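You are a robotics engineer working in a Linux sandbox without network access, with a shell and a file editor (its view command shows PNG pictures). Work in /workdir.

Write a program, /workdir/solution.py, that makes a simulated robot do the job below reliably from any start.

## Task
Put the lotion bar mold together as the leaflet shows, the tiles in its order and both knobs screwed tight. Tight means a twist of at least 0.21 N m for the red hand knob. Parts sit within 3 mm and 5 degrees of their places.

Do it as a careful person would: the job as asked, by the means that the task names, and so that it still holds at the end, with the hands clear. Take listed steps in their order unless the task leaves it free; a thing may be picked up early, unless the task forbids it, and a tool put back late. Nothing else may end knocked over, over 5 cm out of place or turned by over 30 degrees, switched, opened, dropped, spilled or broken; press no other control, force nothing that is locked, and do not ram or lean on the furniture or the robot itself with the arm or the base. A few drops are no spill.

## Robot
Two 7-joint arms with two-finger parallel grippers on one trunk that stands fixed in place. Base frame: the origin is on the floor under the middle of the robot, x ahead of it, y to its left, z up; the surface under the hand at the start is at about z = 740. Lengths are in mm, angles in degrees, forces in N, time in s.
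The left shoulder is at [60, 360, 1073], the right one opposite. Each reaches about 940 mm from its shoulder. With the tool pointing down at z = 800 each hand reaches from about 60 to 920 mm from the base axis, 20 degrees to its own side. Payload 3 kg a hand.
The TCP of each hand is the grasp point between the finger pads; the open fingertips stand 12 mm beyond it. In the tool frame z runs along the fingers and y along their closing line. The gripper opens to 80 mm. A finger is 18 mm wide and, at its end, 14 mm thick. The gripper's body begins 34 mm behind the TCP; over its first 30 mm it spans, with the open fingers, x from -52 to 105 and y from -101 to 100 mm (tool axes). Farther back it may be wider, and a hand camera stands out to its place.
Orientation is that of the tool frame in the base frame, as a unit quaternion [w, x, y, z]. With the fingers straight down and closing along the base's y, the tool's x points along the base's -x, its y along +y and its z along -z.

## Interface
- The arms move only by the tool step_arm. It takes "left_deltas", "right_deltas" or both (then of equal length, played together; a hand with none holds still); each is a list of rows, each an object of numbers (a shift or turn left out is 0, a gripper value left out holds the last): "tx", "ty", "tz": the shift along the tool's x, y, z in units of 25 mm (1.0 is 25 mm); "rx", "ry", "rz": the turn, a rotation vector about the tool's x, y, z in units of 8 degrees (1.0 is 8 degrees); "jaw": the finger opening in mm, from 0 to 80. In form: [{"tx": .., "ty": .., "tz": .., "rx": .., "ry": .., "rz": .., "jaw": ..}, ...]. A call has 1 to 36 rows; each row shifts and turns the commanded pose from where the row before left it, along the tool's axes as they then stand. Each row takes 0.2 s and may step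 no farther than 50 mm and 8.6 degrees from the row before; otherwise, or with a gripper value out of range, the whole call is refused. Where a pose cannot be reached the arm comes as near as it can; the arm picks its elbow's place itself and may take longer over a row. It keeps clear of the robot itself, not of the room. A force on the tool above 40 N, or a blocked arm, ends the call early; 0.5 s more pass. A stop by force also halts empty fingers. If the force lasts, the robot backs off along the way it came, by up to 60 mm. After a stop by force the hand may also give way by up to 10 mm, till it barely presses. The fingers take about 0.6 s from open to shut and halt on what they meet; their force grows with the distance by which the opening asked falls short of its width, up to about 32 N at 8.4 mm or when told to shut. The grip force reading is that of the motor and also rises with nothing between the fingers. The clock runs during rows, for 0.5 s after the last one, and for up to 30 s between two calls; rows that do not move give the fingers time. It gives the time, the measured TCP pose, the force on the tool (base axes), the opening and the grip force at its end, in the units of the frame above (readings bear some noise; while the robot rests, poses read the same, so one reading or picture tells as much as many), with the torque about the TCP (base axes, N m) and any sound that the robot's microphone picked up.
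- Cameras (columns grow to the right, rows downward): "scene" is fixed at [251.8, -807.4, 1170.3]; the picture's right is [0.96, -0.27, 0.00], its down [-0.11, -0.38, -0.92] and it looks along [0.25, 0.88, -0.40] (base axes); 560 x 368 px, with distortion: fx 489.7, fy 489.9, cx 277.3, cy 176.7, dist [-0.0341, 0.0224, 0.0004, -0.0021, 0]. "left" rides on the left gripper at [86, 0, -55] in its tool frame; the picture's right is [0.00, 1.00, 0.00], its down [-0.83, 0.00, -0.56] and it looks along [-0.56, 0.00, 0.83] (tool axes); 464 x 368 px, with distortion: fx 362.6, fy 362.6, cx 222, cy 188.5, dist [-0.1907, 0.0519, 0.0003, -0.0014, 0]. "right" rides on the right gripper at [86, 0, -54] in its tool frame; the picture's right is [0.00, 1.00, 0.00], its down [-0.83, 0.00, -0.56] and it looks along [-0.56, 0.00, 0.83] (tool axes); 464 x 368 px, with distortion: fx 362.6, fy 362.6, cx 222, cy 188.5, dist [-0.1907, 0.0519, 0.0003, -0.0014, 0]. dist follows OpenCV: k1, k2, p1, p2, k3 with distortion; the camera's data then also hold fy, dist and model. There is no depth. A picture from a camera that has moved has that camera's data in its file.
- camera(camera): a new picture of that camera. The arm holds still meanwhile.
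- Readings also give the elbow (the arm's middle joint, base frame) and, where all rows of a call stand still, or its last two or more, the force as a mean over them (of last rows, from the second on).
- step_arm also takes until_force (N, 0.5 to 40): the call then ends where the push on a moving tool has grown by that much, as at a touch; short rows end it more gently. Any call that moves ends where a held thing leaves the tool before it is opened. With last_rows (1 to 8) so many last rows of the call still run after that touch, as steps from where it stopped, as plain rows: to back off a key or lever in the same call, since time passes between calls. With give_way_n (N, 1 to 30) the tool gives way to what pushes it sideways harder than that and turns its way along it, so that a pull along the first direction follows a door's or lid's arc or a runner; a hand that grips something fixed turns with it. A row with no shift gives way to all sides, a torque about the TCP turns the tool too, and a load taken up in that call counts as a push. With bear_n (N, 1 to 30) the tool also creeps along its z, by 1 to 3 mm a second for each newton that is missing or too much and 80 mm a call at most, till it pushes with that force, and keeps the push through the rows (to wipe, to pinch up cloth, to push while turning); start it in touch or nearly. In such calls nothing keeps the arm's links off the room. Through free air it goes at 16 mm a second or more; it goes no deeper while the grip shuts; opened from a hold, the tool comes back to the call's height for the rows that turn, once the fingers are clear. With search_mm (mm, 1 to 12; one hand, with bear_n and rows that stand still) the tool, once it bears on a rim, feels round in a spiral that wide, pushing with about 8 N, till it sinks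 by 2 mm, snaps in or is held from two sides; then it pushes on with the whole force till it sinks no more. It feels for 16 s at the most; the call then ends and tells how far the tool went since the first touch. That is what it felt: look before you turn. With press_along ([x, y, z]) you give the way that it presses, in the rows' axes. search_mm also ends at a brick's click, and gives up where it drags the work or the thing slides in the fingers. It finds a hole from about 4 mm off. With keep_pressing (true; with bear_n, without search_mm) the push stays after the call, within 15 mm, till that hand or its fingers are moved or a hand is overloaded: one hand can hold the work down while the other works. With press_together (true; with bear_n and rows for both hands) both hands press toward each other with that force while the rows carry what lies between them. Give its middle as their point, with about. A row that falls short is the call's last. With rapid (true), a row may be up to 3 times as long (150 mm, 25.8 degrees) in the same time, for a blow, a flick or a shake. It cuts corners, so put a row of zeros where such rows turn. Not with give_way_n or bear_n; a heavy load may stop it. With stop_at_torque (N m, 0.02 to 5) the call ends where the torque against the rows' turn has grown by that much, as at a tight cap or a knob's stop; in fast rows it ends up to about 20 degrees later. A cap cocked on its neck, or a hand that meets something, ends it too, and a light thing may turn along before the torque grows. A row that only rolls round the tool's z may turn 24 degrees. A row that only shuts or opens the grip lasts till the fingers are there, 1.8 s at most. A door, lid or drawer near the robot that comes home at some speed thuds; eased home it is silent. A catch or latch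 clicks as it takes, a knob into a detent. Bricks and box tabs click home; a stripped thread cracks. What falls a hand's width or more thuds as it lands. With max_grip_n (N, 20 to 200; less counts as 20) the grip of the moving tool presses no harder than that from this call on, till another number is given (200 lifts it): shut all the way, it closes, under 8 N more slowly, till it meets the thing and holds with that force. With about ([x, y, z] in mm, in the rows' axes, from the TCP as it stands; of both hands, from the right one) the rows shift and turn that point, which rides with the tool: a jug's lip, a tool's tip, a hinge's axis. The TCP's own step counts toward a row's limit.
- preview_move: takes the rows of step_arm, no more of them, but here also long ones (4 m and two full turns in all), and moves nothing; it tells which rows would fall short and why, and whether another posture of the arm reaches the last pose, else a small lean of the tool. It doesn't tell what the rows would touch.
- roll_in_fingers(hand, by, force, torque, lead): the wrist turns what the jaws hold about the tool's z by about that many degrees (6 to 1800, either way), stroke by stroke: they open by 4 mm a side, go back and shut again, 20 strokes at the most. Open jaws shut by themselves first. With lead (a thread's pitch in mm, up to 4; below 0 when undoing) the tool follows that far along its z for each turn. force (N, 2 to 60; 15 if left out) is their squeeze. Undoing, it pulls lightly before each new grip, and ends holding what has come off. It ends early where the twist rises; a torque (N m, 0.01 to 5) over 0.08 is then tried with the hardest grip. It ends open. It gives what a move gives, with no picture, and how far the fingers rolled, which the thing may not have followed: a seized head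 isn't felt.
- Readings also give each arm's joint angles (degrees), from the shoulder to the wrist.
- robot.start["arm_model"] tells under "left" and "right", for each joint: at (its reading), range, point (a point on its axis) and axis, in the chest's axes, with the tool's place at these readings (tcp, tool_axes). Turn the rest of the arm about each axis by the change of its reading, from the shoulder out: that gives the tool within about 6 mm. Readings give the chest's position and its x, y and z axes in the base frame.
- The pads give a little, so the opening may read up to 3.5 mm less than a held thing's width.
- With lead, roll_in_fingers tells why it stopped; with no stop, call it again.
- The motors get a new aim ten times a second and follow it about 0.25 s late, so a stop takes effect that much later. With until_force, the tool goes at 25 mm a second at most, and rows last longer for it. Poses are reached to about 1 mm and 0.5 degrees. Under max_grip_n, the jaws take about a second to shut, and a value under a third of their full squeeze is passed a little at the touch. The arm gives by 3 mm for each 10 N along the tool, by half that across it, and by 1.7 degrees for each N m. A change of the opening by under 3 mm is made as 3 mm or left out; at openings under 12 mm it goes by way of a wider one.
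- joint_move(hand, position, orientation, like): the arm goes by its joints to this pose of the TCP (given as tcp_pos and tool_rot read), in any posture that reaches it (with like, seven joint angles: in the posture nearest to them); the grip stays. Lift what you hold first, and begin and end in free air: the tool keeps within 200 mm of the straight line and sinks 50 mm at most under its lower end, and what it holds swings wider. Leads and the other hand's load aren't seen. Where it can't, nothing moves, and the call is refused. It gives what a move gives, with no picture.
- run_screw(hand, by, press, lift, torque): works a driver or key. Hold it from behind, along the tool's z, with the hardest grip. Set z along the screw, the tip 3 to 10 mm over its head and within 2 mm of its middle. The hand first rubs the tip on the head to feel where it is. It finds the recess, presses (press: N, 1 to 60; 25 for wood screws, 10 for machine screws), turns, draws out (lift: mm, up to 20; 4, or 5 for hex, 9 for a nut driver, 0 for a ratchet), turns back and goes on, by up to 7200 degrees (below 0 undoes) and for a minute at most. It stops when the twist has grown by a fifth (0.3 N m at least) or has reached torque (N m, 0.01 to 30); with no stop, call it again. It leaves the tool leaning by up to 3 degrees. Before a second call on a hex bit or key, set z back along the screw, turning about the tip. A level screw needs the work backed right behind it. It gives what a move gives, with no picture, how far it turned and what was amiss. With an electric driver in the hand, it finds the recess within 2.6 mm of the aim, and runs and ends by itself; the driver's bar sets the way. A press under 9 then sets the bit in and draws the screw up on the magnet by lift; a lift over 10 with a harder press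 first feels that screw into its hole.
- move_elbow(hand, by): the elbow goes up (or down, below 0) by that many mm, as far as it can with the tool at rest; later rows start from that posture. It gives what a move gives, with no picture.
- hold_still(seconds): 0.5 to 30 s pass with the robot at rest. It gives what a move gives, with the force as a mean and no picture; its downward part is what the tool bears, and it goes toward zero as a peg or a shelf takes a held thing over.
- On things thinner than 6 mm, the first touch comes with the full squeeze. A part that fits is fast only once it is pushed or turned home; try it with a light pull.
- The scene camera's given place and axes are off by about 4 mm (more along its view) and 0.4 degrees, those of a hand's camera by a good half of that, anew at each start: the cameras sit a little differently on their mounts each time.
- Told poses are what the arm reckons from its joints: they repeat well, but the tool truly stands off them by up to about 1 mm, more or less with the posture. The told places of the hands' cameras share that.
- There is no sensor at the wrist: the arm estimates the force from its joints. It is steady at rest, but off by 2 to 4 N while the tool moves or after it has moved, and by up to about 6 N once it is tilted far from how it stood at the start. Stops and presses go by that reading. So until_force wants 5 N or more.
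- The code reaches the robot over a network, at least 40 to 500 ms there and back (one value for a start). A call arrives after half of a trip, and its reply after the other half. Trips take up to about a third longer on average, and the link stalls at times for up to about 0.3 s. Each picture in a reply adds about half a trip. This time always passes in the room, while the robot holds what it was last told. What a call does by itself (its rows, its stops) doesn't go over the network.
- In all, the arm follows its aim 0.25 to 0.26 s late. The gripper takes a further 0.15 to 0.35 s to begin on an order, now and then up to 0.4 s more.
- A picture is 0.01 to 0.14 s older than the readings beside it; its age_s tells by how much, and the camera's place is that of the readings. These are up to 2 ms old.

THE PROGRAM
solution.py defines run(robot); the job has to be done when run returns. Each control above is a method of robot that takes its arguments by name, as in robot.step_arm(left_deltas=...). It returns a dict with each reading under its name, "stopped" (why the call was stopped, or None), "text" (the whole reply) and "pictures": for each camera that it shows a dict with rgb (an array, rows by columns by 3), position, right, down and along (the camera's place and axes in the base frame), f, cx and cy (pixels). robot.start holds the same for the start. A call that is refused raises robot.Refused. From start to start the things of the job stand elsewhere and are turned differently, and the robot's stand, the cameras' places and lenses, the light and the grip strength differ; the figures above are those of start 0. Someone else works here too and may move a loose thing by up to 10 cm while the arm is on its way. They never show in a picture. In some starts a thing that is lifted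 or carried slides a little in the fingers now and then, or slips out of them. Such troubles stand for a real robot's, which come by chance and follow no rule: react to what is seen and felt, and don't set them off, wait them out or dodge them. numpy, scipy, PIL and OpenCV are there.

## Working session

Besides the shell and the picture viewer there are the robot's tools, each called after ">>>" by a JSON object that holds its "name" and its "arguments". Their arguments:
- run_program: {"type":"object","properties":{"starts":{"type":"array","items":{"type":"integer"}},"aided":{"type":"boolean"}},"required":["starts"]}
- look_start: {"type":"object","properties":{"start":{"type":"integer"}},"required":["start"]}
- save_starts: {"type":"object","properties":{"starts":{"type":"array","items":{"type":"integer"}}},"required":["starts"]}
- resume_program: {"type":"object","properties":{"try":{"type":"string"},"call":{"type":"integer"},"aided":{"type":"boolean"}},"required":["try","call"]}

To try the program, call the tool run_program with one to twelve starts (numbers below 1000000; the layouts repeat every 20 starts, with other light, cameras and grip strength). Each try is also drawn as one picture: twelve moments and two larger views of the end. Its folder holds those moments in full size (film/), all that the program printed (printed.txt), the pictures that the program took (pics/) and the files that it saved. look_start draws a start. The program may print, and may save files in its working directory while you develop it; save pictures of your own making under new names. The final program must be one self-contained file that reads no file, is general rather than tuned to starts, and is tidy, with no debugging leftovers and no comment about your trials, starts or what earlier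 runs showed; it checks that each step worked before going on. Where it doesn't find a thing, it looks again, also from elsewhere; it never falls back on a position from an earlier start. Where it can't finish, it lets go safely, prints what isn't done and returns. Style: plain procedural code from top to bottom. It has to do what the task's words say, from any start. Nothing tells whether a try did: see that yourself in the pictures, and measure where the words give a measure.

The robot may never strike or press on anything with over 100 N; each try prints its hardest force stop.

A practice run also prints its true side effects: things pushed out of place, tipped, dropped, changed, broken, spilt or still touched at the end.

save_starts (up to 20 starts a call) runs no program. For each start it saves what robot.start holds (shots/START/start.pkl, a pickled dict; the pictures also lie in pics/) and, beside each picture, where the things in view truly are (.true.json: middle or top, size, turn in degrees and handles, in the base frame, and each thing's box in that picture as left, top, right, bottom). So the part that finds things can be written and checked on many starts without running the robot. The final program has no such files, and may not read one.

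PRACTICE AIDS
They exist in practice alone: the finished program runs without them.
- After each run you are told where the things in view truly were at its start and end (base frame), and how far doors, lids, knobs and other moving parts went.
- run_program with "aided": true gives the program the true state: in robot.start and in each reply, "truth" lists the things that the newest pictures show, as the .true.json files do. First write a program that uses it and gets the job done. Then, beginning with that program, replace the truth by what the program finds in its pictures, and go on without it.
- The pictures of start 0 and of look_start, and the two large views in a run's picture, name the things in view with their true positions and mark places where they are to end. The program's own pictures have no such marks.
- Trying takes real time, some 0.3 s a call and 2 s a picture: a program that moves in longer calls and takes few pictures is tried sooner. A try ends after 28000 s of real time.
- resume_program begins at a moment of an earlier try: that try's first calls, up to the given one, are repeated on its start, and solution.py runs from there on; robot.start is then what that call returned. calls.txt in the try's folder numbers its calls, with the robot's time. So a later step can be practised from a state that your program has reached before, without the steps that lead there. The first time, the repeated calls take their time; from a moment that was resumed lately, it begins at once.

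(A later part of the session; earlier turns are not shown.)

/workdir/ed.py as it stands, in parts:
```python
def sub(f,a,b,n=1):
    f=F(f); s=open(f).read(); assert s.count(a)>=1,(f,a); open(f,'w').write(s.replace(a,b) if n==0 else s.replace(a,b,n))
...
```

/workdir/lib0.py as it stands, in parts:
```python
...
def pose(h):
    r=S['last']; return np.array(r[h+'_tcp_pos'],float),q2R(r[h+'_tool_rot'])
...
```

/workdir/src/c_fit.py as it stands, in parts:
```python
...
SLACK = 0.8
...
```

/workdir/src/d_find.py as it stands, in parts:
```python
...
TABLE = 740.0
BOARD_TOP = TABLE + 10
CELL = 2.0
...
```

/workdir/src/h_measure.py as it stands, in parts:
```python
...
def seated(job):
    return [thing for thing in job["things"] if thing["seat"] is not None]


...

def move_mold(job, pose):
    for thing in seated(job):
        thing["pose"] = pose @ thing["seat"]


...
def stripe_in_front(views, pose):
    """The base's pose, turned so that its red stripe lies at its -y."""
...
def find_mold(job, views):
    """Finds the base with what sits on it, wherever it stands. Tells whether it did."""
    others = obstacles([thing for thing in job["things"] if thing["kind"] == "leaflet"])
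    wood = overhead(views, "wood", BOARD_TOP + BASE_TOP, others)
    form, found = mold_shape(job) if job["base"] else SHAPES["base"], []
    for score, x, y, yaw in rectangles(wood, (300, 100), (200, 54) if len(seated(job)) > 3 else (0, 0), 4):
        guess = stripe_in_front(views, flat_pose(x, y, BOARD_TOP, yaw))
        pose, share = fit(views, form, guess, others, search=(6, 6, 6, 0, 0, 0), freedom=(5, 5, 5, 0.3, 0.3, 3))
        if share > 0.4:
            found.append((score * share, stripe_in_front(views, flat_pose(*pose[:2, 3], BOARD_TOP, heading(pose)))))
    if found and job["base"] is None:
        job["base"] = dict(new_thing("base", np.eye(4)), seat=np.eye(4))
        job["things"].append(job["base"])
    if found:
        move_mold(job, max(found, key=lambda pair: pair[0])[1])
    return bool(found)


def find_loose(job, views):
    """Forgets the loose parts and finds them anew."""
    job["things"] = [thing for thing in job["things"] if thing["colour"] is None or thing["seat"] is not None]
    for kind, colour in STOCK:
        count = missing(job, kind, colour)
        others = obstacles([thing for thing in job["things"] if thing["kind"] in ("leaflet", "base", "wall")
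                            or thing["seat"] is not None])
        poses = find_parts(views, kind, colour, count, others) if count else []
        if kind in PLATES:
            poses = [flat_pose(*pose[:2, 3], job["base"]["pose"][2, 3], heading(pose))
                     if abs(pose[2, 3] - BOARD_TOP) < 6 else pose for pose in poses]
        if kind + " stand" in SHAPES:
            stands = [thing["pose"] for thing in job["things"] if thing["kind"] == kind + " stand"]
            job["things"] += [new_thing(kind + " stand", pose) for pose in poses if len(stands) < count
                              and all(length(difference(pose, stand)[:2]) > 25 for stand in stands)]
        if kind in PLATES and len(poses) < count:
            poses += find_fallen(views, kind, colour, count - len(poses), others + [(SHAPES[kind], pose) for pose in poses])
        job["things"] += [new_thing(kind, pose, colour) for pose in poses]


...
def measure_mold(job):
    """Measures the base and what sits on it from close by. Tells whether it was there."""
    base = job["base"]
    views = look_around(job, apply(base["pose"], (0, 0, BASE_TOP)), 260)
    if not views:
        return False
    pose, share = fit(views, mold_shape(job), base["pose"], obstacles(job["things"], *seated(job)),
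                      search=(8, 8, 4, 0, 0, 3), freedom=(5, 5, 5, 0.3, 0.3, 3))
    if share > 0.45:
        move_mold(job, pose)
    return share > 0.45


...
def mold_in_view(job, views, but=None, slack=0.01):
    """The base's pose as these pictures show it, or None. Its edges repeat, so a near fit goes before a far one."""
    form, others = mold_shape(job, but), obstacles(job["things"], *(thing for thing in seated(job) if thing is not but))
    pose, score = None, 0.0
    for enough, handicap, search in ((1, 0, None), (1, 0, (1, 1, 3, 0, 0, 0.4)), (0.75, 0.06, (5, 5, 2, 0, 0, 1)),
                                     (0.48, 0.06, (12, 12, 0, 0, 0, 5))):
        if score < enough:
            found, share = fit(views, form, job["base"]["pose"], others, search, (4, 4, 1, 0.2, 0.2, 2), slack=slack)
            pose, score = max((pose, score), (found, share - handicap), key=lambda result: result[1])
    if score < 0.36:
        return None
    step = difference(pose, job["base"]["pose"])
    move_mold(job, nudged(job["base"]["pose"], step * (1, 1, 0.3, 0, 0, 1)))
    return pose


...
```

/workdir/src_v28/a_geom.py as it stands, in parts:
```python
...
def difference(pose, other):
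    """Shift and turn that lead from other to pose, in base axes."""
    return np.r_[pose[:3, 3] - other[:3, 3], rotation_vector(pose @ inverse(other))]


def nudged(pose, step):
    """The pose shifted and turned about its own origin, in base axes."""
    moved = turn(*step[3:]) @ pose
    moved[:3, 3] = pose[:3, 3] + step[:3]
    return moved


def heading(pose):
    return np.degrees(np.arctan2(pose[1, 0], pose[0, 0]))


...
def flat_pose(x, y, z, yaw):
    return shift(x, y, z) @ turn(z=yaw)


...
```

```bash
cd /workdir && cat src/i_job*; cat dev_log.py x_drop.py build.sh res.sh
```

```text
# ---------------------------------------------------------------- the job

PRESS_AT = {"tile": [(0, 0, TILE_THICK)], "wall": [(x, 0, WALL_HEIGHT) for x in (-80, 80)],
            "end": [(x, 0, PLATE_HEIGHT) for x in (-16, 16)], "divider": [(x, 0, PLATE_HEIGHT) for x in (-16, 16)],
            "frame": [(x, 0, FRAME_THICK) for x in (-110, 110)]}
# a part that stays less than this over its seat is well started in it
STARTED = {"tile": 4, "wall": 4.5, "end": 16, "divider": 16, "frame": 10, "knob": 10}
KNOB_SEATS = [shift(u, 0, MOLD_TOP + FRAME_THICK) for u in (STUD_AT, -STUD_AT)]
THREAD = 1.25


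def let_go(arm, width, back=35):
    """Opens the fingers a little and draws them back off the part."""
    move(arm, jaw=min(max(width + RELEASE_GAP, arm["opening"]), OPEN), rest=2)
    arm["load"] = None
    move(arm, arm["aim"] @ shift(z=-back), pace=12)


def holding(arm, width):
    return width - min(4, width / 2) < arm["opening"] < width + 5


def pick(job, plan):
    """Grips and lifts the part. Tells how it went: "held", "again" or "lost"."""
    arm, part, grip, width = plan["arm"], plan["part"], plan["grip"], plan["width"]
    planned = part["pose"]
    if not travel(job, arm, raised(shift(z=70) @ planned @ grip, HOVER), jaw=OPEN):
        part["trouble"][arm["hand"]] += 10
        return "again"
    views = [look(arm)]
    if not remeasure(job, views, part, 5):
        return "lost"
    if length(difference(part["pose"], planned)) > 8:
        return "again"
    closing = (part["pose"] @ grip)[:3, 1]
    above = shift(*(22 * ((0, 0, 1) - closing[2] * closing)))
    move(arm, jaw=min(width + PICK_GAP, OPEN), rest=0)
    move(arm, above @ part["pose"] @ grip, pace=15, rest=2)
    if not remeasure(job, views + [look(arm)], part, 1.5):
        return "lost"
    move(arm, part["pose"] @ grip, pace=5, until_force=10)
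    if length(difference(arm["pose"], part["pose"] @ grip)[:3]) > 3:
        part["trouble"][arm["hand"]] += 2
        move(arm, above @ arm["aim"], pace=10)
        return "lost"
    miss = inverse(part["pose"] @ grip) @ arm["pose"]
    arm["load"], arm["held"] = part, inverse(grip @ shift(miss[0, 3], 0, miss[2, 3]) @ turn(y=rotation_vector(miss)[1]))
    stand = vacant_stand(job, part)
    if stand and length(difference(stand["pose"], part["pose"])[:3]) < 6:
        stand["pose"] = flat_pose(*part["pose"][:3, 3], heading(part["pose"]))
    move(arm, jaw=0, rest=2)
    if not holding(arm, width):
        let_go(arm, max(width, arm["opening"]))
        return "lost"
    for giver in job["arms"]:
        if giver is not arm and giver["load"]:
            let_go(giver, giver["opening"] + 6, back=80)
    move(arm, shift(z=25) @ arm["aim"], pace=8)
    return "held"


def set_down(job, arm, width, tilt=0.0):
    """Sets the load down: in a stand if it is held so that it can go there, else on a free spot of the board."""
    part = arm["load"]
    stand = vacant_stand(job, part) if lean(arm["held"]) > 140 else None
    if stand:
        goal = min((stand["pose"] @ turn(z=flip) @ inverse(arm["held"]) for flip in (0, 180)),
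                   key=lambda tool: effort(arm["hand"], tool))
    else:
        goal = free_spot(job, arm, tilt)
    level = stand["pose"][2, 3] if stand else BOARD_TOP
    travel(job, arm, shift(z=20) @ goal)
    if holding(arm, width):
        measure_load(arm, [look(arm)])
        move(arm, shift(z=level - 1 - bottom(part["kind"], goal @ arm["held"])) @ goal, pace=4, until_force=7)
    part["pose"] = arm["pose"] @ arm["held"]
    let_go(arm, width + 6)


def line_up(job, arm, seat, width):
    """Brings the load over its seat. Gives the tool's pose with the load seated, or None."""
    entry, goal = ENTRY[arm["load"]["kind"]], job["base"]["pose"] @ seat @ inverse(arm["held"])
    if not travel(job, arm, shift(z=entry + 35) @ goal):
        return None
    views = [look(arm)]
    for _ in range(3):
        move(arm, shift(z=entry + 11) @ goal, pace=6, until_force=15)
        views.append(look(arm))
        mold = mold_in_view(job, views[-2:], slack=SLACK) if holding(arm, width) and measure_load(arm, views[-2:]) else None
        if mold is None:
            return None
        goal = mold @ seat @ inverse(arm["held"])
        error = difference(goal, views[-1]["tool"])
        if length(error[:2]) < 2.5 and length(error[3:]) < 2:
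            break
    return goal


def bear_down(arm, **options):
    rows = {arm["hand"] + "_deltas": [{} for _ in range(8)]}
    take_reading(arm, arm["robot"].step_arm(**rows, bear_n=10, press_along=(-arm["pose"][2, :3]).tolist(), **options))
    arm["aim"] = arm["pose"]


def push_home(arm, goal, kind):
    """Lowers the load into its seat; if it sticks, presses, and then feels round. Gives how far short it stays."""
    move(arm, shift(z=ENTRY[kind] + 3) @ goal, pace=5)
    move(arm, shift(z=-2) @ goal, pace=3, until_force=8, rest=0)
    for limit, options in ((1.5, {}), (3, {"search_mm": 3})):
        if arm["pose"][2, 3] - goal[2, 3] > limit + 8 * (kind == "knob"):
            bear_down(arm, **options)
    return arm["pose"][2, 3] - goal[2, 3]


def sits(part, seat, off):
    """Tells whether a part is in its seat, and notes it; a knob need only be on its stud."""
    if off is None or lean(off) > 3.5:
        return False
    if part["kind"] == "knob":
        there, place = length(off[:2, 3]) < 3 and off[2, 3] < 9, flat_pose(0, 0, off[2, 3], heading(off))
    else:
        errors = apply(off, PRESS_AT[part["kind"]]) - PRESS_AT[part["kind"]]
        there = length(errors.mean(0)[:2]) < 2.4 and -4 < errors[:, 2].max() < 2 and abs(heading(off)) < 3.5
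        place = shift(*off[:2, 3])
    if there:
        part["seat"] = seat @ place
    return there


def press_down(job, part):
    """Presses with the shut fingers on the higher end of a part that sticks in its seat."""
    spot = max(apply(part["pose"], PRESS_AT[part["kind"]]), key=lambda point: point[2])
    others = obstacles(job["things"], part)
    tools = [tool_pose(*spot + (0, 0, FINGERTIP), heading(part["pose"]) + yaw) for yaw in range(0, 360, 90)]
    arm, tool = min(itertools.product(job["arms"], tools),
                    key=lambda pair: effort(pair[0]["hand"], pair[1]) + crowding(pair[1], 0, others))
    if travel(job, arm, raised(shift(z=20) @ tool, HOVER), jaw=0):
        move(arm, shift(z=6) @ tool, pace=10)
        move(arm, shift(z=-ENTRY[part["kind"]] - 5) @ tool, pace=3, until_force=20, rest=0)
        move(arm, shift(z=30) @ tool, pace=12)


def see_home(job, part, seat):
    """Looks at a part from two sides, and presses it down if it sticks. Tells "seated", "again" or "lost"."""
    middle = apply(job["base"]["pose"] @ seat, np.mean(PRESS_AT.get(part["kind"], [MIDDLE["knob"]]), axis=0))
    for presses_left in (2, 1, 0):
        off = misfit(job, look_around(job, middle, 260 if part["kind"] in ("wall", "frame") else 200), part, seat)
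        if off is None:
            return "lost"
        if sits(part, seat, off):
            return "seated"
        if length(off[:2, 3]) > 3 or off[2, 3] > STARTED[part["kind"]] or part["kind"] == "knob" or not presses_left:
            return "again"
        press_down(job, part)


def insert(job, plan):
    """Puts the load into its seat. Tells "seated", "again" or "lost"."""
    arm, part, seat, width = plan["arm"], plan["part"], plan["seat"], plan["width"]
    for _ in range(3):
        goal = line_up(job, arm, seat, width) if holding(arm, width) else None
        if not holding(arm, width):
            part["pose"], arm["load"] = arm["pose"] @ arm["held"], None
            return "lost"
        if goal is None:
            break
        if push_home(arm, goal, part["kind"]) < STARTED[part["kind"]]:
            let_go(arm, width)
            return see_home(job, part, seat)
        move(arm, shift(z=ENTRY[part["kind"]] + 11) @ goal, pace=6)
    part["trouble"][arm["hand"]] += 2
    set_down(job, arm, width)
    measure_mold(job)
    return "lost"


def hand_over(job, plan):
    """Holds a plate upright in the air, and has the other hand take and insert it. Tells how it went, as insert does."""
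    giver, part, then = plan["arm"], plan["part"], plan["then"]
    swing(giver, plan["shown"])
    for _ in range(3):
        if not holding(giver, plan["width"]) or length(difference(giver["pose"], plan["shown"])) > 10:
            break
        part["pose"] = giver["pose"] @ giver["held"]
        swing(then["arm"], shift(z=120) @ part["pose"] @ then["grip"])
        if pick(job, then) == "held":
            return insert(job, then)
    park(job, then["arm"])
    swing(giver, tool_pose(*HAND_OVER))
    set_down(job, giver, plan["width"])
    return "lost"


def choose(job, parts, seat):
    """The best plan for any of the parts: straight to the seat, else by way of a free spot or of the other hand."""
    best = None
    for part in parts:
        best = seat_plan(job, part, seat, best["cost"] if best else 25) or best
    if parts[0]["kind"] in LIES and (best is None or best["cost"] > 9):
        plans = filter(None, [best] + [regrip_plan(job, part) for part in parts])
        best = min(plans, key=lambda plan: plan["cost"] + 6 * (plan["seat"] is None), default=None)
    if parts[0]["kind"] in PLATES and best is None:
        plans = filter(None, [hand_over_plan(job, part, seat) for part in parts if lean(part["pose"]) > 45])
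        best = min(plans, key=lambda plan: plan["cost"], default=None)
    return best


def search_for(job, part):
    """Looks for a tile or knob where it was last; failing that, and for any other part, all over the table."""
    if part["kind"] in LIES:
        part["pose"] = shift(z=BOARD_TOP - bottom(part["kind"], part["pose"])) @ part["pose"]
    if part["kind"] not in LIES or not inspect(job, part):
        survey(job)


def found_in_seat(job, kind, colour, seat):
    """Looks for a missing part in its seat. Tells whether it is seated there."""
    part = new_thing(kind, job["base"]["pose"] @ seat, colour)
    job["things"].append(part)
    outcome = see_home(job, part, seat)
    if outcome == "lost":
        job["things"].pop()
    return outcome == "seated"


def mount(job, kind, colour, seat):
    """Gets a part of this kind into the seat, first of all one that sticks there. Tells whether it did."""
    for attempt in range(12):
        if attempt and missing(job, kind, colour) and found_in_seat(job, kind, colour, seat):
            return True
        parts = [part for part in loose(job, kind, colour) if part["inspected"] or inspect(job, part)]
        stuck = [part for part in parts if length(difference(part["pose"], job["base"]["pose"] @ seat)[:2]) < 12]
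        plan = choose(job, stuck or parts, seat) if parts else None
        if plan is None:
            survey(job)
            continue
        outcome = pick(job, plan)
        if outcome == "held" and "then" in plan:
            outcome = hand_over(job, plan)
        elif outcome == "held" and plan["seat"] is None:
            set_down(job, plan["arm"], plan["width"], plan["tilt"])
        elif outcome == "held":
            outcome = insert(job, plan)
        if outcome == "seated":
            return True
        if outcome != "again":
            search_for(job, plan["part"])
    return False


def knob_on(job, seat):
    knobs = [thing for thing in seated(job) if thing["kind"] == "knob"]
    return next((knob for knob in knobs if length(difference(knob["seat"], seat)[:2]) < 10), None)


def knob_stays(job, arm, knob, seat):
    """Measures a knob on its stud anew; if it has come off, looks for it."""
    if sits(knob, seat, misfit(job, [look(arm)], knob, seat)) or see_home(job, knob, seat) == "seated":
        return True
    knob["seat"] = None
    search_for(job, knob)
    return False


def turn_knob(job, knob, seat):
    """Screws a knob on by some turns with the hardest grip. Tells whether it is down and turns no further."""
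    tools = [tool_pose(*apply(knob["pose"], (0, 0, 16)), yaw) for yaw in range(0, 360, 15)]
    arm, tool = min(itertools.product(job["arms"], tools), key=lambda pair: effort(pair[0]["hand"], pair[1]))
    travel(job, arm, shift(z=35) @ tool, jaw=48)
    if not knob_stays(job, arm, knob, seat):
        return False
    before = inverse(seat) @ knob["seat"]
    tool[:3, 3] = apply(knob["pose"], (0, 0, 16))
    if not (travel(job, arm, shift(z=35) @ tool, jaw=48) and move(arm, tool, pace=6, until_force=10)):
        move(arm, shift(z=35) @ tool, pace=12)
        return False
    angle = 210.0 + 60 * int(np.clip((before[2, 3] - 1.5) * 6 / THREAD, 0, 11))
    reply = arm["robot"].roll_in_fingers(hand=arm["hand"], by=angle, lead=THREAD, force=60, torque=0.6)
    take_reading(arm, reply)
    arm["aim"] = arm["pose"]
    let_go(arm, 32)
    if not knob_stays(job, arm, knob, seat):
        return False
    after = inverse(seat) @ knob["seat"]
    followed = abs(wrapped(heading(before) - heading(after), 60))
    slid = abs(wrapped(reply["fingers rolled"], 60)) > 20 and followed < 10
    return after[2, 3] < 3 and (slid or "twist" in (reply["stopped"] or ""))


def tighten(job):
    """Screws the knobs down by turns, since one alone would lever the frame up. Tells whether both are tight."""
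    for _ in range(12):
        if not all(knob_on(job, seat) or mount(job, "knob", "red", seat) for seat in KNOB_SEATS):
            return False
        if all([turn_knob(job, knob_on(job, seat), seat) for seat in KNOB_SEATS]):
            return True
    return False


def steps(job):
    """The leaflet's steps: a name, the part's kind and colour, and its seat. Plates go to the farthest seat first."""
    stands = [thing["pose"] for thing in job["things"] if thing["kind"] == "divider stand"]
    way = -1 if sum((inverse(job["base"]["pose"]) @ stand)[0, 3] for stand in stands) > 0 else 1
    return ([(f"{colour} tile", "tile", colour, flat_pose(PITCH * (i - 2), 0, BASE_TOP, 90)) for i, colour in enumerate(job["order"])]
            + [("wall", "wall", "pale", shift(0, v, WALL_FOOT)) for v in (WALL_AT, -WALL_AT)]
            + [("end", "end", "teal", flat_pose(way * u, 0, BASE_TOP, 90)) for u in (END_AT, -END_AT)]
            + [("divider", "divider", "pale", flat_pose(way * PITCH * u, 0, BASE_TOP, 90)) for u in (1.5, 0.5, -0.5, -1.5)]
            + [("clamp frame", "frame", "dark", shift(z=MOLD_TOP))] + [("knob", "knob", "red", seat) for seat in KNOB_SEATS])


def prepare(job):
    """Surveys the table, again from elsewhere while something is missing. Tells whether the work can begin."""
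    for _ in range(3):
        ready = survey(job)
        if ready and not any(missing(job, kind, colour) for kind, colour in STOCK):
            break
    return ready


def assemble(job):
    """Does the leaflet's steps in their order. Gives what isn't done, or None."""
    if not prepare(job):
        return "nothing is put together, as the leaflet, the board or the base wasn't found"
    todo = steps(job)
    for index, (name, kind, colour, seat) in enumerate(todo):
        if not mount(job, kind, colour, seat):
            return "still to be fitted and screwed down: " + ", ".join(step[0] for step in todo[index:])
    if not tighten(job):
        return "the knobs aren't tight"
    return None if measure_mold(job) else "the finished mold couldn't be checked"


def run(robot):
    job = {"arms": [new_arm(robot, hand) for hand in SIDE], "things": [], "board": None, "base": None, "rounds": 0}
    try:
        undone = assemble(job)
    except robot.Refused as refusal:
        undone = f"the work was broken off, as the robot refused a call ({refusal})"
    for arm in job["arms"]:
        if arm["load"]:
            set_down(job, arm, arm["opening"])
        park(job, arm)
    print(f"Not done: {undone}." if undone else "The mold is put together and both knobs are tight.")
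# ---- development hooks
import pickle as _pk, time as _time, base64 as _b64, zlib as _zl
np.set_printoptions(suppress=True, linewidth=220, precision=2)
_LOG = open("log.txt", "w")
_N = {"view": 0, "call": 0, "t": 0}
def log(*a):
    print(f"[{_N['call']} {_N['t']:.0f}s]", *a, file=_LOG, flush=True)
class _Spy:
    def __init__(self, robot): self._r = robot; self.start = robot.start; self.Refused = robot.Refused
    def __getattr__(self, name):
        f = getattr(self._r, name)
        def g(**k):
            _N["call"] += 1
            try: r = f(**k)
            except self._r.Refused as e:
                log("EVENT REFUSED", name, str(e)[:200].replace(" ", "_")); raise
            _N["t"] = r.get("time_s", _N["t"]); _N["last"] = r
            if name == "camera":
                _N["pic"] = r["pictures"]
                if "truth" in r: _N["truth"] = r["truth"]
            else:
                rest = " / ".join(l for l in r["text"].splitlines() if not l.startswith(("left_", "right_", "chest", "time_s", "stopped", "left joints", "right joints", "stops so far")))
                st = (r["stopped"] or "")
                if name not in ("step_arm", "joint_move") or rest or (st and "by as much as was asked" not in st):
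                    log("  REPLY", name, {a: b for a, b in k.items() if "deltas" not in a}, st[:300], "|", rest)
            return r
        return g
def _short(x):
    if isinstance(x, np.ndarray) and x.shape == (4, 4): return f"<{x[:3,3].round(1)} h{heading(x):.1f} l{lean(x):.1f}>"
    if isinstance(x, dict) and "hand" in x and "aim" in x: return x["hand"]
    if isinstance(x, dict) and "kind" in x: return f"{x['colour']} {x['kind']} {_short(x['pose'])}"
    if isinstance(x, dict) and "grip" in x: return f"PLAN {_short(x['part'])} {x['arm']['hand']} cost {x.get('cost', 0):.1f} grip {_short(x['grip'])} w{x['width']} tilt {x.get('tilt')} seat {_short(x['seat'])}"
    if isinstance(x, dict): return ""
    if isinstance(x, (list, tuple)): return "[" + " ".join(_short(y) for y in x[:6] if not isinstance(y, tuple)) + "]"
    if isinstance(x, float): return f"{x:.2f}"
    return str(x)
def _wrap(name, args=True):
    f = globals()[name]
    def g(*a, **k):
        t = _time.process_time(); r = f(*a, **k)
        log(name.upper(), *([_short(x) for x in a] if args else []), "->", _short(r), f"({_time.process_time() - t:.1f}s)")
        return r
    globals()[name] = g
for _n in ("choose", "pick", "insert", "sits", "push_home", "measure_mold", "inspect", "free_spot", "line_up", "misfit", "turn_knob", "search_for", "set_down", "see_home", "press_down", "hand_over", "found_in_seat", "find_mold"):
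    if _n in globals(): _wrap(_n, _n not in ("choose", "pick", "insert", "hand_over"))
_move, _look, _new_arm = move, look, new_arm
def new_arm(robot, hand): return _new_arm(_Spy(robot), hand)
def move(arm, *path, **k):
    goal = path[-1] if path else arm["aim"]
    ok = _move(arm, *path, **k)
    log(" move", arm["hand"][0], goal[:3, 3].round(1), "miss", difference(arm["pose"], goal), "F", arm["force"], "w", arm["opening"], "elb", np.round(_N["last"][arm["hand"] + "_elbow"]), "q", np.round(_N["last"][arm["hand"] + "_joint angles"]).astype(int), k, "" if ok else "NOT")
    return ok
def look(arm):
    v = _look(arm)
    v["n"] = _N["view"]; _N["view"] += 1
    _pk.dump({"picture": _N["pic"][arm["hand"]], "opening": arm["opening"], "mount": arm["mount"], "hand": arm["hand"], "truth": _N.get("truth"), "gain": arm.get("gain")}, open(f"v{v['n']:03d}.pkl", "wb"))
    log(" look", v["n"])
    return v
_swing = swing
def swing(arm, goal):
    _swing(arm, goal)
    log(" swing", arm["hand"][0], raised(goal, HIGH)[:3, 3].round(1), "miss", difference(arm["pose"], raised(goal, HIGH)), "q", np.round(arm["joints"]).astype(int))
_bear_down = bear_down
def bear_down(arm, **k):
    a = arm["pose"]; _bear_down(arm, **k); log("EVENT", ("search" if k else "bear") + "(" + ",".join(f"{x:.0f}" for x in difference(arm["pose"], a)[:3]) + ")")
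_measure_load = measure_load
def measure_load(arm, views):
    a = arm["held"]; r = _measure_load(arm, views); d = difference(arm["held"], a)
    if not r or length(d[:3]) > 2 or length(d[3:]) > 2: log("EVENT", f"slid({d[0]:.0f},{d[2]:.0f},{d[4]:.0f})" if r else "load-unseen")
    return r
_fit = fit
def _kind(form): return next((a for a, b in SHAPES.items() if b is form), "mold")
def fit(views, form, guess, others, search, freedom, pivot=np.eye(4), slack=0.01):
    k = dict(search=search, freedom=freedom, pivot=pivot, slack=slack)
    r = _fit(views, form, guess, others, **k)
    if all("n" in v for v in views):
        l = inverse(guess) @ r[0]
        log("   fit", _kind(form), [v["n"] for v in views], np.r_[l[:3, 3], rotation_vector(l)], round(r[1], 2))
        _pk.dump(([v["n"] for v in views], _kind(form), guess, r, [(_kind(f), p) for f, p in others], k), _FITLOG); _FITLOG.flush()
    return r
_FITLOG = open("fits.pkl", "wb")
_find_loose = find_loose
def find_loose(job, views):
    r = _find_loose(job, views)
    log("FOUND", "; ".join(f"{t['colour']} {t['kind']} {t['pose'][:3,3].round().astype(int)}" for t in job["things"] if t["colour"] and t["seat"] is None))
    return r
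_mount = mount
def mount(job, kind, colour, *a):
    state = dict(job, arms=[{k: v for k, v in arm.items() if k != "robot"} for arm in job["arms"]])
    _pk.dump((_N["call"], state), open(f"state{_N['call']:04d}.pkl", "wb"))
    log("MOUNT", kind, colour)
    return _mount(job, kind, colour, *a)
_tighten = tighten
def tighten(job):
    state = dict(job, arms=[{k: v for k, v in arm.items() if k != "robot"} for arm in job["arms"]])
    _pk.dump((_N["call"], state), open(f"state{_N['call']:04d}.pkl", "wb"))
    log("MOUNT tighten")
    return _tighten(job)
_prepare, _steps = prepare, steps
def prepare(job):
    if "_STATE" not in globals(): return _prepare(job)
    _N["call"], old = _pk.loads(_zl.decompress(_b64.b64decode(_STATE)))
    for arm, new in zip(old["arms"], job["arms"]): arm["robot"] = new["robot"]
    job.update(old)
    return True
def steps(job): return _steps(job)[len(seated(job)) - 1:]
# ---- experiment: lets parts fall on their way (never in the final program)
import random as _rnd
_DROP = {"kinds": {"divider": 0.6, "end": 0.6, "wall": 0.6, "frame": 0.7, "tile": 0.3, "knob": 0.5}, "armed": None, "done": set()}
_pick0, _move0, _mount0 = pick, move, mount
def pick(job, plan):
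    r = _pick0(job, plan)
    key = len(seated(job))
    if not _DROP.get("seeded"): _rnd.seed(int(job["arms"][0]["mount"][0, 3] * 1e6)); _DROP["seeded"] = True
    if r == "held" and key not in _DROP["done"] and "truth" in plan["arm"]["robot"].start:
        _DROP["done"].add(key)
        if _rnd.random() < _DROP["kinds"][plan["part"]["kind"]]: _DROP["armed"] = _rnd.uniform(20, 150)
    return r
def move(arm, *path, **k):
    if _DROP["armed"] is None or arm["load"] is None: return _move0(arm, *path, **k)
    far, _DROP["armed"] = _DROP["armed"], None
    poses = [arm["aim"]]
    for goal in path:
        if not np.allclose(goal, poses[-1]): poses += between(poses[-1], goal, 40.0)
    way = np.cumsum([length(difference(b, a)[:3]) for a, b in zip(poses, poses[1:])])
    n = min(int(np.searchsorted(way, far)), len(way) - 1)
    rows = rows_through(poses)[:n + 3]
    rows[max(n - 1, 0)]["jaw"] = min(80, arm["opening"] + 14)
    take_reading(arm, arm["robot"].step_arm(**{arm["hand"] + "_deltas": rows}))
    take_reading(arm, arm["robot"].step_arm(**{arm["hand"] + "_deltas": [{"jaw": 0.0}, {}]}))
    arm["aim"] = arm["pose"]
    log("EVENT", f"DROP({far:.0f})")
    return False
def mount(job, kind, colour, seat):
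    ok = _mount0(job, kind, colour, seat)
    if not ok: log("EVENT", "GAVEUP")
    return ok
#!/bin/bash
# usage: build.sh [extra files]  -> solution.py
cd /workdir; cat src/[a-z]_*.py "$@" > solution.py
#!/bin/bash
# usage: res.sh runs/NNN_startS CALL [extra]: dev build that resumes from the saved state
python - "$1" "$2" > tmp/state.py <<'P'
import sys,zlib,base64
print("_STATE =", repr(base64.b64encode(zlib.compress(open(f"{sys.argv[1]}/state{int(sys.argv[2]):04d}.pkl","rb").read())).decode()))
P
./build.sh dev_log.py tmp/state.py ${@:3}
```

```bash
cd /workdir && cat ed.py ev.py st.py lr.sh && cat dv.py && cat t_mold.py | head -60
```

```text
def sub(f,a,b,n=1):
    f=F(f); s=open(f).read(); assert s.count(a)>=1,(f,a); open(f,'w').write(s.replace(a,b) if n==0 else s.replace(a,b,n))
def cut(f,start,end,new):
    f=F(f); s=open(f).read(); i=s.index(start); j=s.index(end,i) if end else len(s); open(f,'w').write(s[:i]+new+s[j:])
def F(f):
    import glob
    return glob.glob(f'/workdir/src/{f}_*.py')[0] if len(f)==1 else f
"""ev.py RUNDIR...: one line per mount, only those with something unusual (-a: all)"""
import sys,re
every='-a' in sys.argv
for run in [a for a in sys.argv[1:] if a[0]!='-']:
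    print('==',run, open(run+'/printed.txt').read().strip()[-200:])
    cur=['start']; odd=False; press=''; out=[]
    def flush():
        if odd or every:
            s=' '.join(cur); print('  ',s if len(s)<700 else s[:700]+'...')
    for l in open(run+'/log.txt'):
        m=re.match(r'\[(\d+) (\d+)s\]\s+(.*)',l); 
        if not m: continue
        c,t,r=m.groups(); r=re.sub(' +',' ',r)
        if r.startswith('MOUNT'): flush(); cur=[f'[{c}]',r[6:]+':']; odd=False; picks=0
        elif r.startswith('CHOOSE'):
            m=re.search(r'(left|right) cost (\S+) grip <.*? l(\S+)> w(\S+) tilt (\S+)',r)
            cur.append(f"plan({m[1][0]} c{m[2]} t{180-float(m[3]):.0f} w{m[4]}{'' if m[5]=='None' else ' REGRIP'})" if m else 'NOPLAN'); odd|=not m or m[5]!='None'
        elif r.startswith('look'): view=r.split()[1]
        elif r.startswith('PICK') and 'held' not in r: cur.append(f"PICK-{r.split()[2]}@{c}v{view}"); odd=True
        elif r.startswith('PUSH_HOME'): x=float(r.split('-> ')[1].split()[0]); cur.append(f'push{x:.0f}'); odd|=abs(x)>2.5 and 'knob' not in cur[1]
        elif r.startswith('LINE_UP') and 'None' in r.split('->')[1]: cur.append(f'LOST@{c}v{view}'); odd=True
        elif r.startswith('PRESS_DOWN'): cur.append(f'PRESSDOWN@{c}'); odd=True
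        elif r.startswith('SET_DOWN'): cur.append(f'setdown@{c}')
        elif r.startswith('SITS') and 'False' in r: cur.append(f'NOTSIT@{c}v{view}'); odd=True
        elif r.startswith(('INSPECT','MEASURE_MOLD')) and 'False' in r: cur.append(f'{r.split()[0]}-no@{c}v{view}'); odd=True
        elif r.startswith('FOUND'): cur.append(f'survey@{c}v{view}({r.count(";")+1})'); odd|=cur[0]!='start' or r.count(';')!=15
        elif r.startswith('TURN_KNOB'): cur.append('T' if 'True' in r else 't'); odd=True
        elif r.startswith('EVENT'): cur.append(r[6:40]+f'@{c}v{view}'); odd|='bear' not in r
        elif r.startswith('REPLY'):
            m=re.search(r'hardest press.*?(\d+ N)()',r)
            if m and m[0]!=press: press=m[0]; cur.append(f'PRESS({m[1]},{m[2]})@{c}'); odd=True
            r=re.sub(r'hardest press.*?so far: \d+ N','',r); r=re.sub(r'^REPLY \w+ \{.*?\}','',r); r=re.sub(r'fingers rolled.*','',r).strip(' |/')
            if 'since the first touch' in r: r=''
            r=re.sub(r'stopped in row (\d+).*the held thing left the tool.*',r'SLIP\1',r)
            if r and 'by as much' not in r and 'stops so far' not in r[:14]:
                r=re.sub(r'hand out of reach.*?\(row \d+: (.*?)( \(1 is|;).*',r'REACH \1',r)[:70]
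                if not cur[-1].startswith('{'+r): cur.append('{'+r+'}@'+c)
                odd=True
    flush()
import sys,re,collections
C=collections.defaultdict(collections.Counter)
for run in sys.argv[1:]:
    ev=[]
    for l in open(run+'/log.txt'):
        if 'EVENT bear' in l: ev.append('bear')
        if 'EVENT search' in l: ev.append('search')
        m=re.search(r'PUSH_HOME (\w+) <.*> (\w+) -> (\S+)',l)
        if m:
            ok=float(m[3])<{'tile':4,'wall':4.5,'end':16,'divider':16,'frame':10,'knob':10}[m[2]]
            C[m[2]][(ev[-1] if ev else 'direct')+('' if ok else '-FAIL')]+=1; ev=[]
for k,c in C.items(): print(k,dict(c))
#!/bin/bash
# usage: lr.sh RUNDIR FROMCALL TOCALL [grep pattern] [width]
awk -F'[][ ]' -v a=$2 -v b=$3 '$2>=a && $2<=b' runs/$1/log.txt | grep -v "fit [a-z]* \[[0-9]*, " | sed -E 's/elb \[[^]]*\] (q7 [-0-9.]*|q \[[^]]*\])//; s/ +/ /g' | grep -E "${4:-.}" | cut -c1-${5:-200}
import glob,pickle,json,sys,time
for f in sorted(glob.glob('/workdir/src/[a-z]_*.py')): exec(compile(open(f).read(),f,'exec'))
np.set_printoptions(suppress=True,linewidth=200,precision=2)
def lv(run,n,mount=None):
    r=pickle.load(open(f'{run}/{n}.pkl','rb')); h,p=list(r['pictures'].items())[0]
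    return make_view(p,r['read'][h+'_width'] if 'read' in r else 80,MOUNT if mount is None else mount)
def draw(view,items,scale=2,others=(),rot=True):
    im=cv2.resize(view['rgb'].astype(np.uint8)[:,:,::-1],None,fx=scale,fy=scale,interpolation=cv2.INTER_CUBIC)
    for i,(form,pose) in enumerate(items):
        pr=edge_probes(view,form,pose,[o for j,o in enumerate(items) if j!=i]+list(others),3)
        if not len(pr['points']): continue
        off,w=nearest_edges(pr,1.5)
        for p,o,ww in zip(pr['pixels'],off,w):
            q=(p+0.5)*scale-0.5
            cv2.circle(im,(int(q[0]*16),int(q[1]*16)),14,(0,255,0) if abs(o)<0.8 and ww>0.2 else (0,0,255),-1,cv2.LINE_AA,4)
    return cv2.rotate(im,cv2.ROTATE_180) if rot else im
def sheet(ims,out,cols):
    ims=list(ims)
    while len(ims)%cols: ims.append(ims[0]*0)
    cv2.imwrite(out,np.vstack([np.hstack(ims[i:i+cols]) for i in range(0,len(ims),cols)]))
def vv(run,n,mount=None):
    r=pickle.load(open(f'{run}/v{n:03d}.pkl','rb'))
    v=make_view(r['picture'],r['opening'],r['mount'] if mount is None else mount,1.0 if r.get('gain') is None else r['gain']); v['hand']=r['hand']; v['truth']=r.get('truth'); v['n']=n
    return v
def survey_views(run):
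    out=[]
    for ns in ((0,1,2,3),(4,5,6,7)):
        raw=[vv(run,n) for n in ns]; m=camera_mount(raw); g=white_balance(raw)
        for n in ns:
            r=pickle.load(open(f'{run}/v{n:03d}.pkl','rb')); v=make_view(r['picture'],r['opening'],m,g); v['gain']=g; out.append(v)
    return out
def truth(s):
    T={}
    for f in glob.glob(f'/workdir/shots/{s%20}/pics/*.true.json'):
        d=json.load(open(f))
        for t in (d if isinstance(d,list) else d['things']):
            if t['centre'] not in [u['centre'] for u in T.get(t['name'],[])]: T.setdefault(t['name'],[]).append(t)
    return T
def srun(s): return f'/workdir/runs/{"008" if s<30 else "009"}_start{s}'
def fits(run):
    f=open(run+'/fits.pkl','rb'); out=[]
    while True:
        try: out.append(pickle.load(f))
        except EOFError: return out
def form_of(k): return SHAPES[k]
def state(run,call): return pickle.load(open(f'{run}/state{call:04d}.pkl','rb'))[1]
from dv import *
for run in sorted(glob.glob('runs/024_*')+glob.glob('runs/023_*')):
    views=[vv(run,n) for n in range(10)]
    # survey views were saved before calibration
    st=pickle.load(open(sorted(glob.glob(run+'/state*.pkl'))[0],'rb'))[1]
    arms={a['hand']:a for a in st['arms']}
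    views=[make_view(v['picture'],v['opening'],arms[v['hand']]['mount'],arms[v['hand']]['gain']) for v in views]
    job={"things":[],"board":None,"base":None}
    t=time.time(); a=find_scene(job,views); b=find_mold(job,views)
    print(run,a,b,difference(job['base']['pose'],st['base']['pose']).round(1),round(time.time()-t,1))
```

```bash
cd /workdir && python - <<'E'
from ed import *
sub('h','''                      search=(8, 8, 4, 0, 0, 3), freedom=(5, 5, 5, 0.3, 0.3, 3))
    if share > 0.45:
        move_mold(job, pose)
    return share > 0.45''','''                      search=(8, 8, 0, 0, 0, 3), freedom=(5, 5, 0.7, 0.1, 0.1, 3), slack=SLACK)
    if share > 0.45:
        move_mold(job, pose)
    return share > 0.45''')
sub('h','''def move_mold(job, pose):
    for thing in seated(job):
        thing["pose"] = pose @ thing["seat"]''','''def move_mold(job, pose):
    """Notes where the mold stands, flat on the board."""
    for thing in seated(job):
        thing["pose"] = standing(pose) @ thing["seat"]''')
sub('h','''def move_mold(''','''def standing(pose):
    return flat_pose(*pose[:2, 3], BOARD_TOP, heading(pose))


def move_mold(''')
sub('h','''    step = difference(pose, job["base"]["pose"])
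    move_mold(job, nudged(job["base"]["pose"], step * (1, 1, 0.3, 0, 0, 1)))
''','''    move_mold(job, pose)
''')
sub('h','''stripe_in_front(views, flat_pose(*pose[:2, 3], BOARD_TOP, heading(pose)))))''','''stripe_in_front(views, standing(pose))))''')
sub('h','''            poses = [flat_pose(*pose[:2, 3], job["base"]["pose"][2, 3], heading(pose))
                     if abs(pose[2, 3] - BOARD_TOP) < 6 else pose for pose in poses]''','''            poses = [standing(pose) if abs(pose[2, 3] - BOARD_TOP) < 6 else pose for pose in poses]''')
sub('d','BOARD_TOP = TABLE + 10','BOARD_TOP = TABLE + 10.5')
E
grep -n "BOARD_TOP" src/*.py | cut -c1-170; cat t_lineup2.py
```

```text
src/d_find.py:4:BOARD_TOP = TABLE + 10.5
src/d_find.py:99:    blue = ndimage.binary_opening(overhead(views, "blue", BOARD_TOP, ()) > 0.5, iterations=2)
src/d_find.py:105:    return flat_pose(x, y, BOARD_TOP, yaw + 90 * (second > first))
src/d_find.py:130:    picture = overhead(views, colour, BOARD_TOP + level, others)
src/d_find.py:132:        pose, share = fit(views, SHAPES[kind], flat_pose(x, y, BOARD_TOP + height, yaw), others,
src/d_find.py:143:    for _, x, y, yaw in rectangles(overhead(views, colour, BOARD_TOP + 10, others), (size, height), (0, 0), count + 4):
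src/d_find.py:145:            guess = flat_pose(x, y, BOARD_TOP + 8 + abs(roll - 90) / 5, yaw + flip) @ turn(x=roll) @ shift(z=-height / 2)
src/g_grip.py:129:    tool = laid_down(part["kind"], grip, tilt, BOARD_TOP)
src/g_grip.py:131:    halo, spots = skin((-40, 40, -40, 40, BOARD_TOP + 3, BOARD_TOP + 3), 8), []
src/h_measure.py:34:    return flat_pose(*pose[:2, 3], BOARD_TOP, heading(pose))
src/h_measure.py:81:    wood = overhead(views, "wood", BOARD_TOP + BASE_TOP, others)
src/h_measure.py:84:        guess = stripe_in_front(views, flat_pose(x, y, BOARD_TOP, yaw))
src/h_measure.py:105:            poses = [standing(pose) if abs(pose[2, 3] - BOARD_TOP) < 6 else pose for pose in poses]
src/i_job.py:71:    level = stand["pose"][2, 3] if stand else BOARD_TOP
src/i_job.py:211:        part["pose"] = shift(z=BOARD_TOP - bottom(part["kind"], part["pose"])) @ part["pose"]
from t_lineup import *
import copy
for run in sys.argv[1:]:
    for n,job,g,others,ref,kind in cases(run):
        out=[]
        for views,slack in (([vv(run,n)],0.01),([vv(run,n-1),vv(run,n)],SLACK)):
            j=dict(job,things=[dict(t) for t in job['things'] if t['seat'] is not None]+[{'kind':next(a for a,b in SHAPES.items() if b is f),'pose':p,'seat':None} for f,p in others])
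            j['base']=next(t for t in j['things'] if t['kind']=='base'); move_mold(j,g)
            p=mold_in_view(j,views,slack=slack)
            out.append(np.full(4,99.) if p is None else difference(p,ref)[[0,1,2,5]])
        print(run[5:],n,kind,*[' '.join(f'{y:.1f}' for y in x) for x in out],flush=True)
```

```bash
cd /workdir && ./build.sh dev_log.py && python -c "import ast;ast.parse(open('solution.py').read())"
```

```text
(no output)
```

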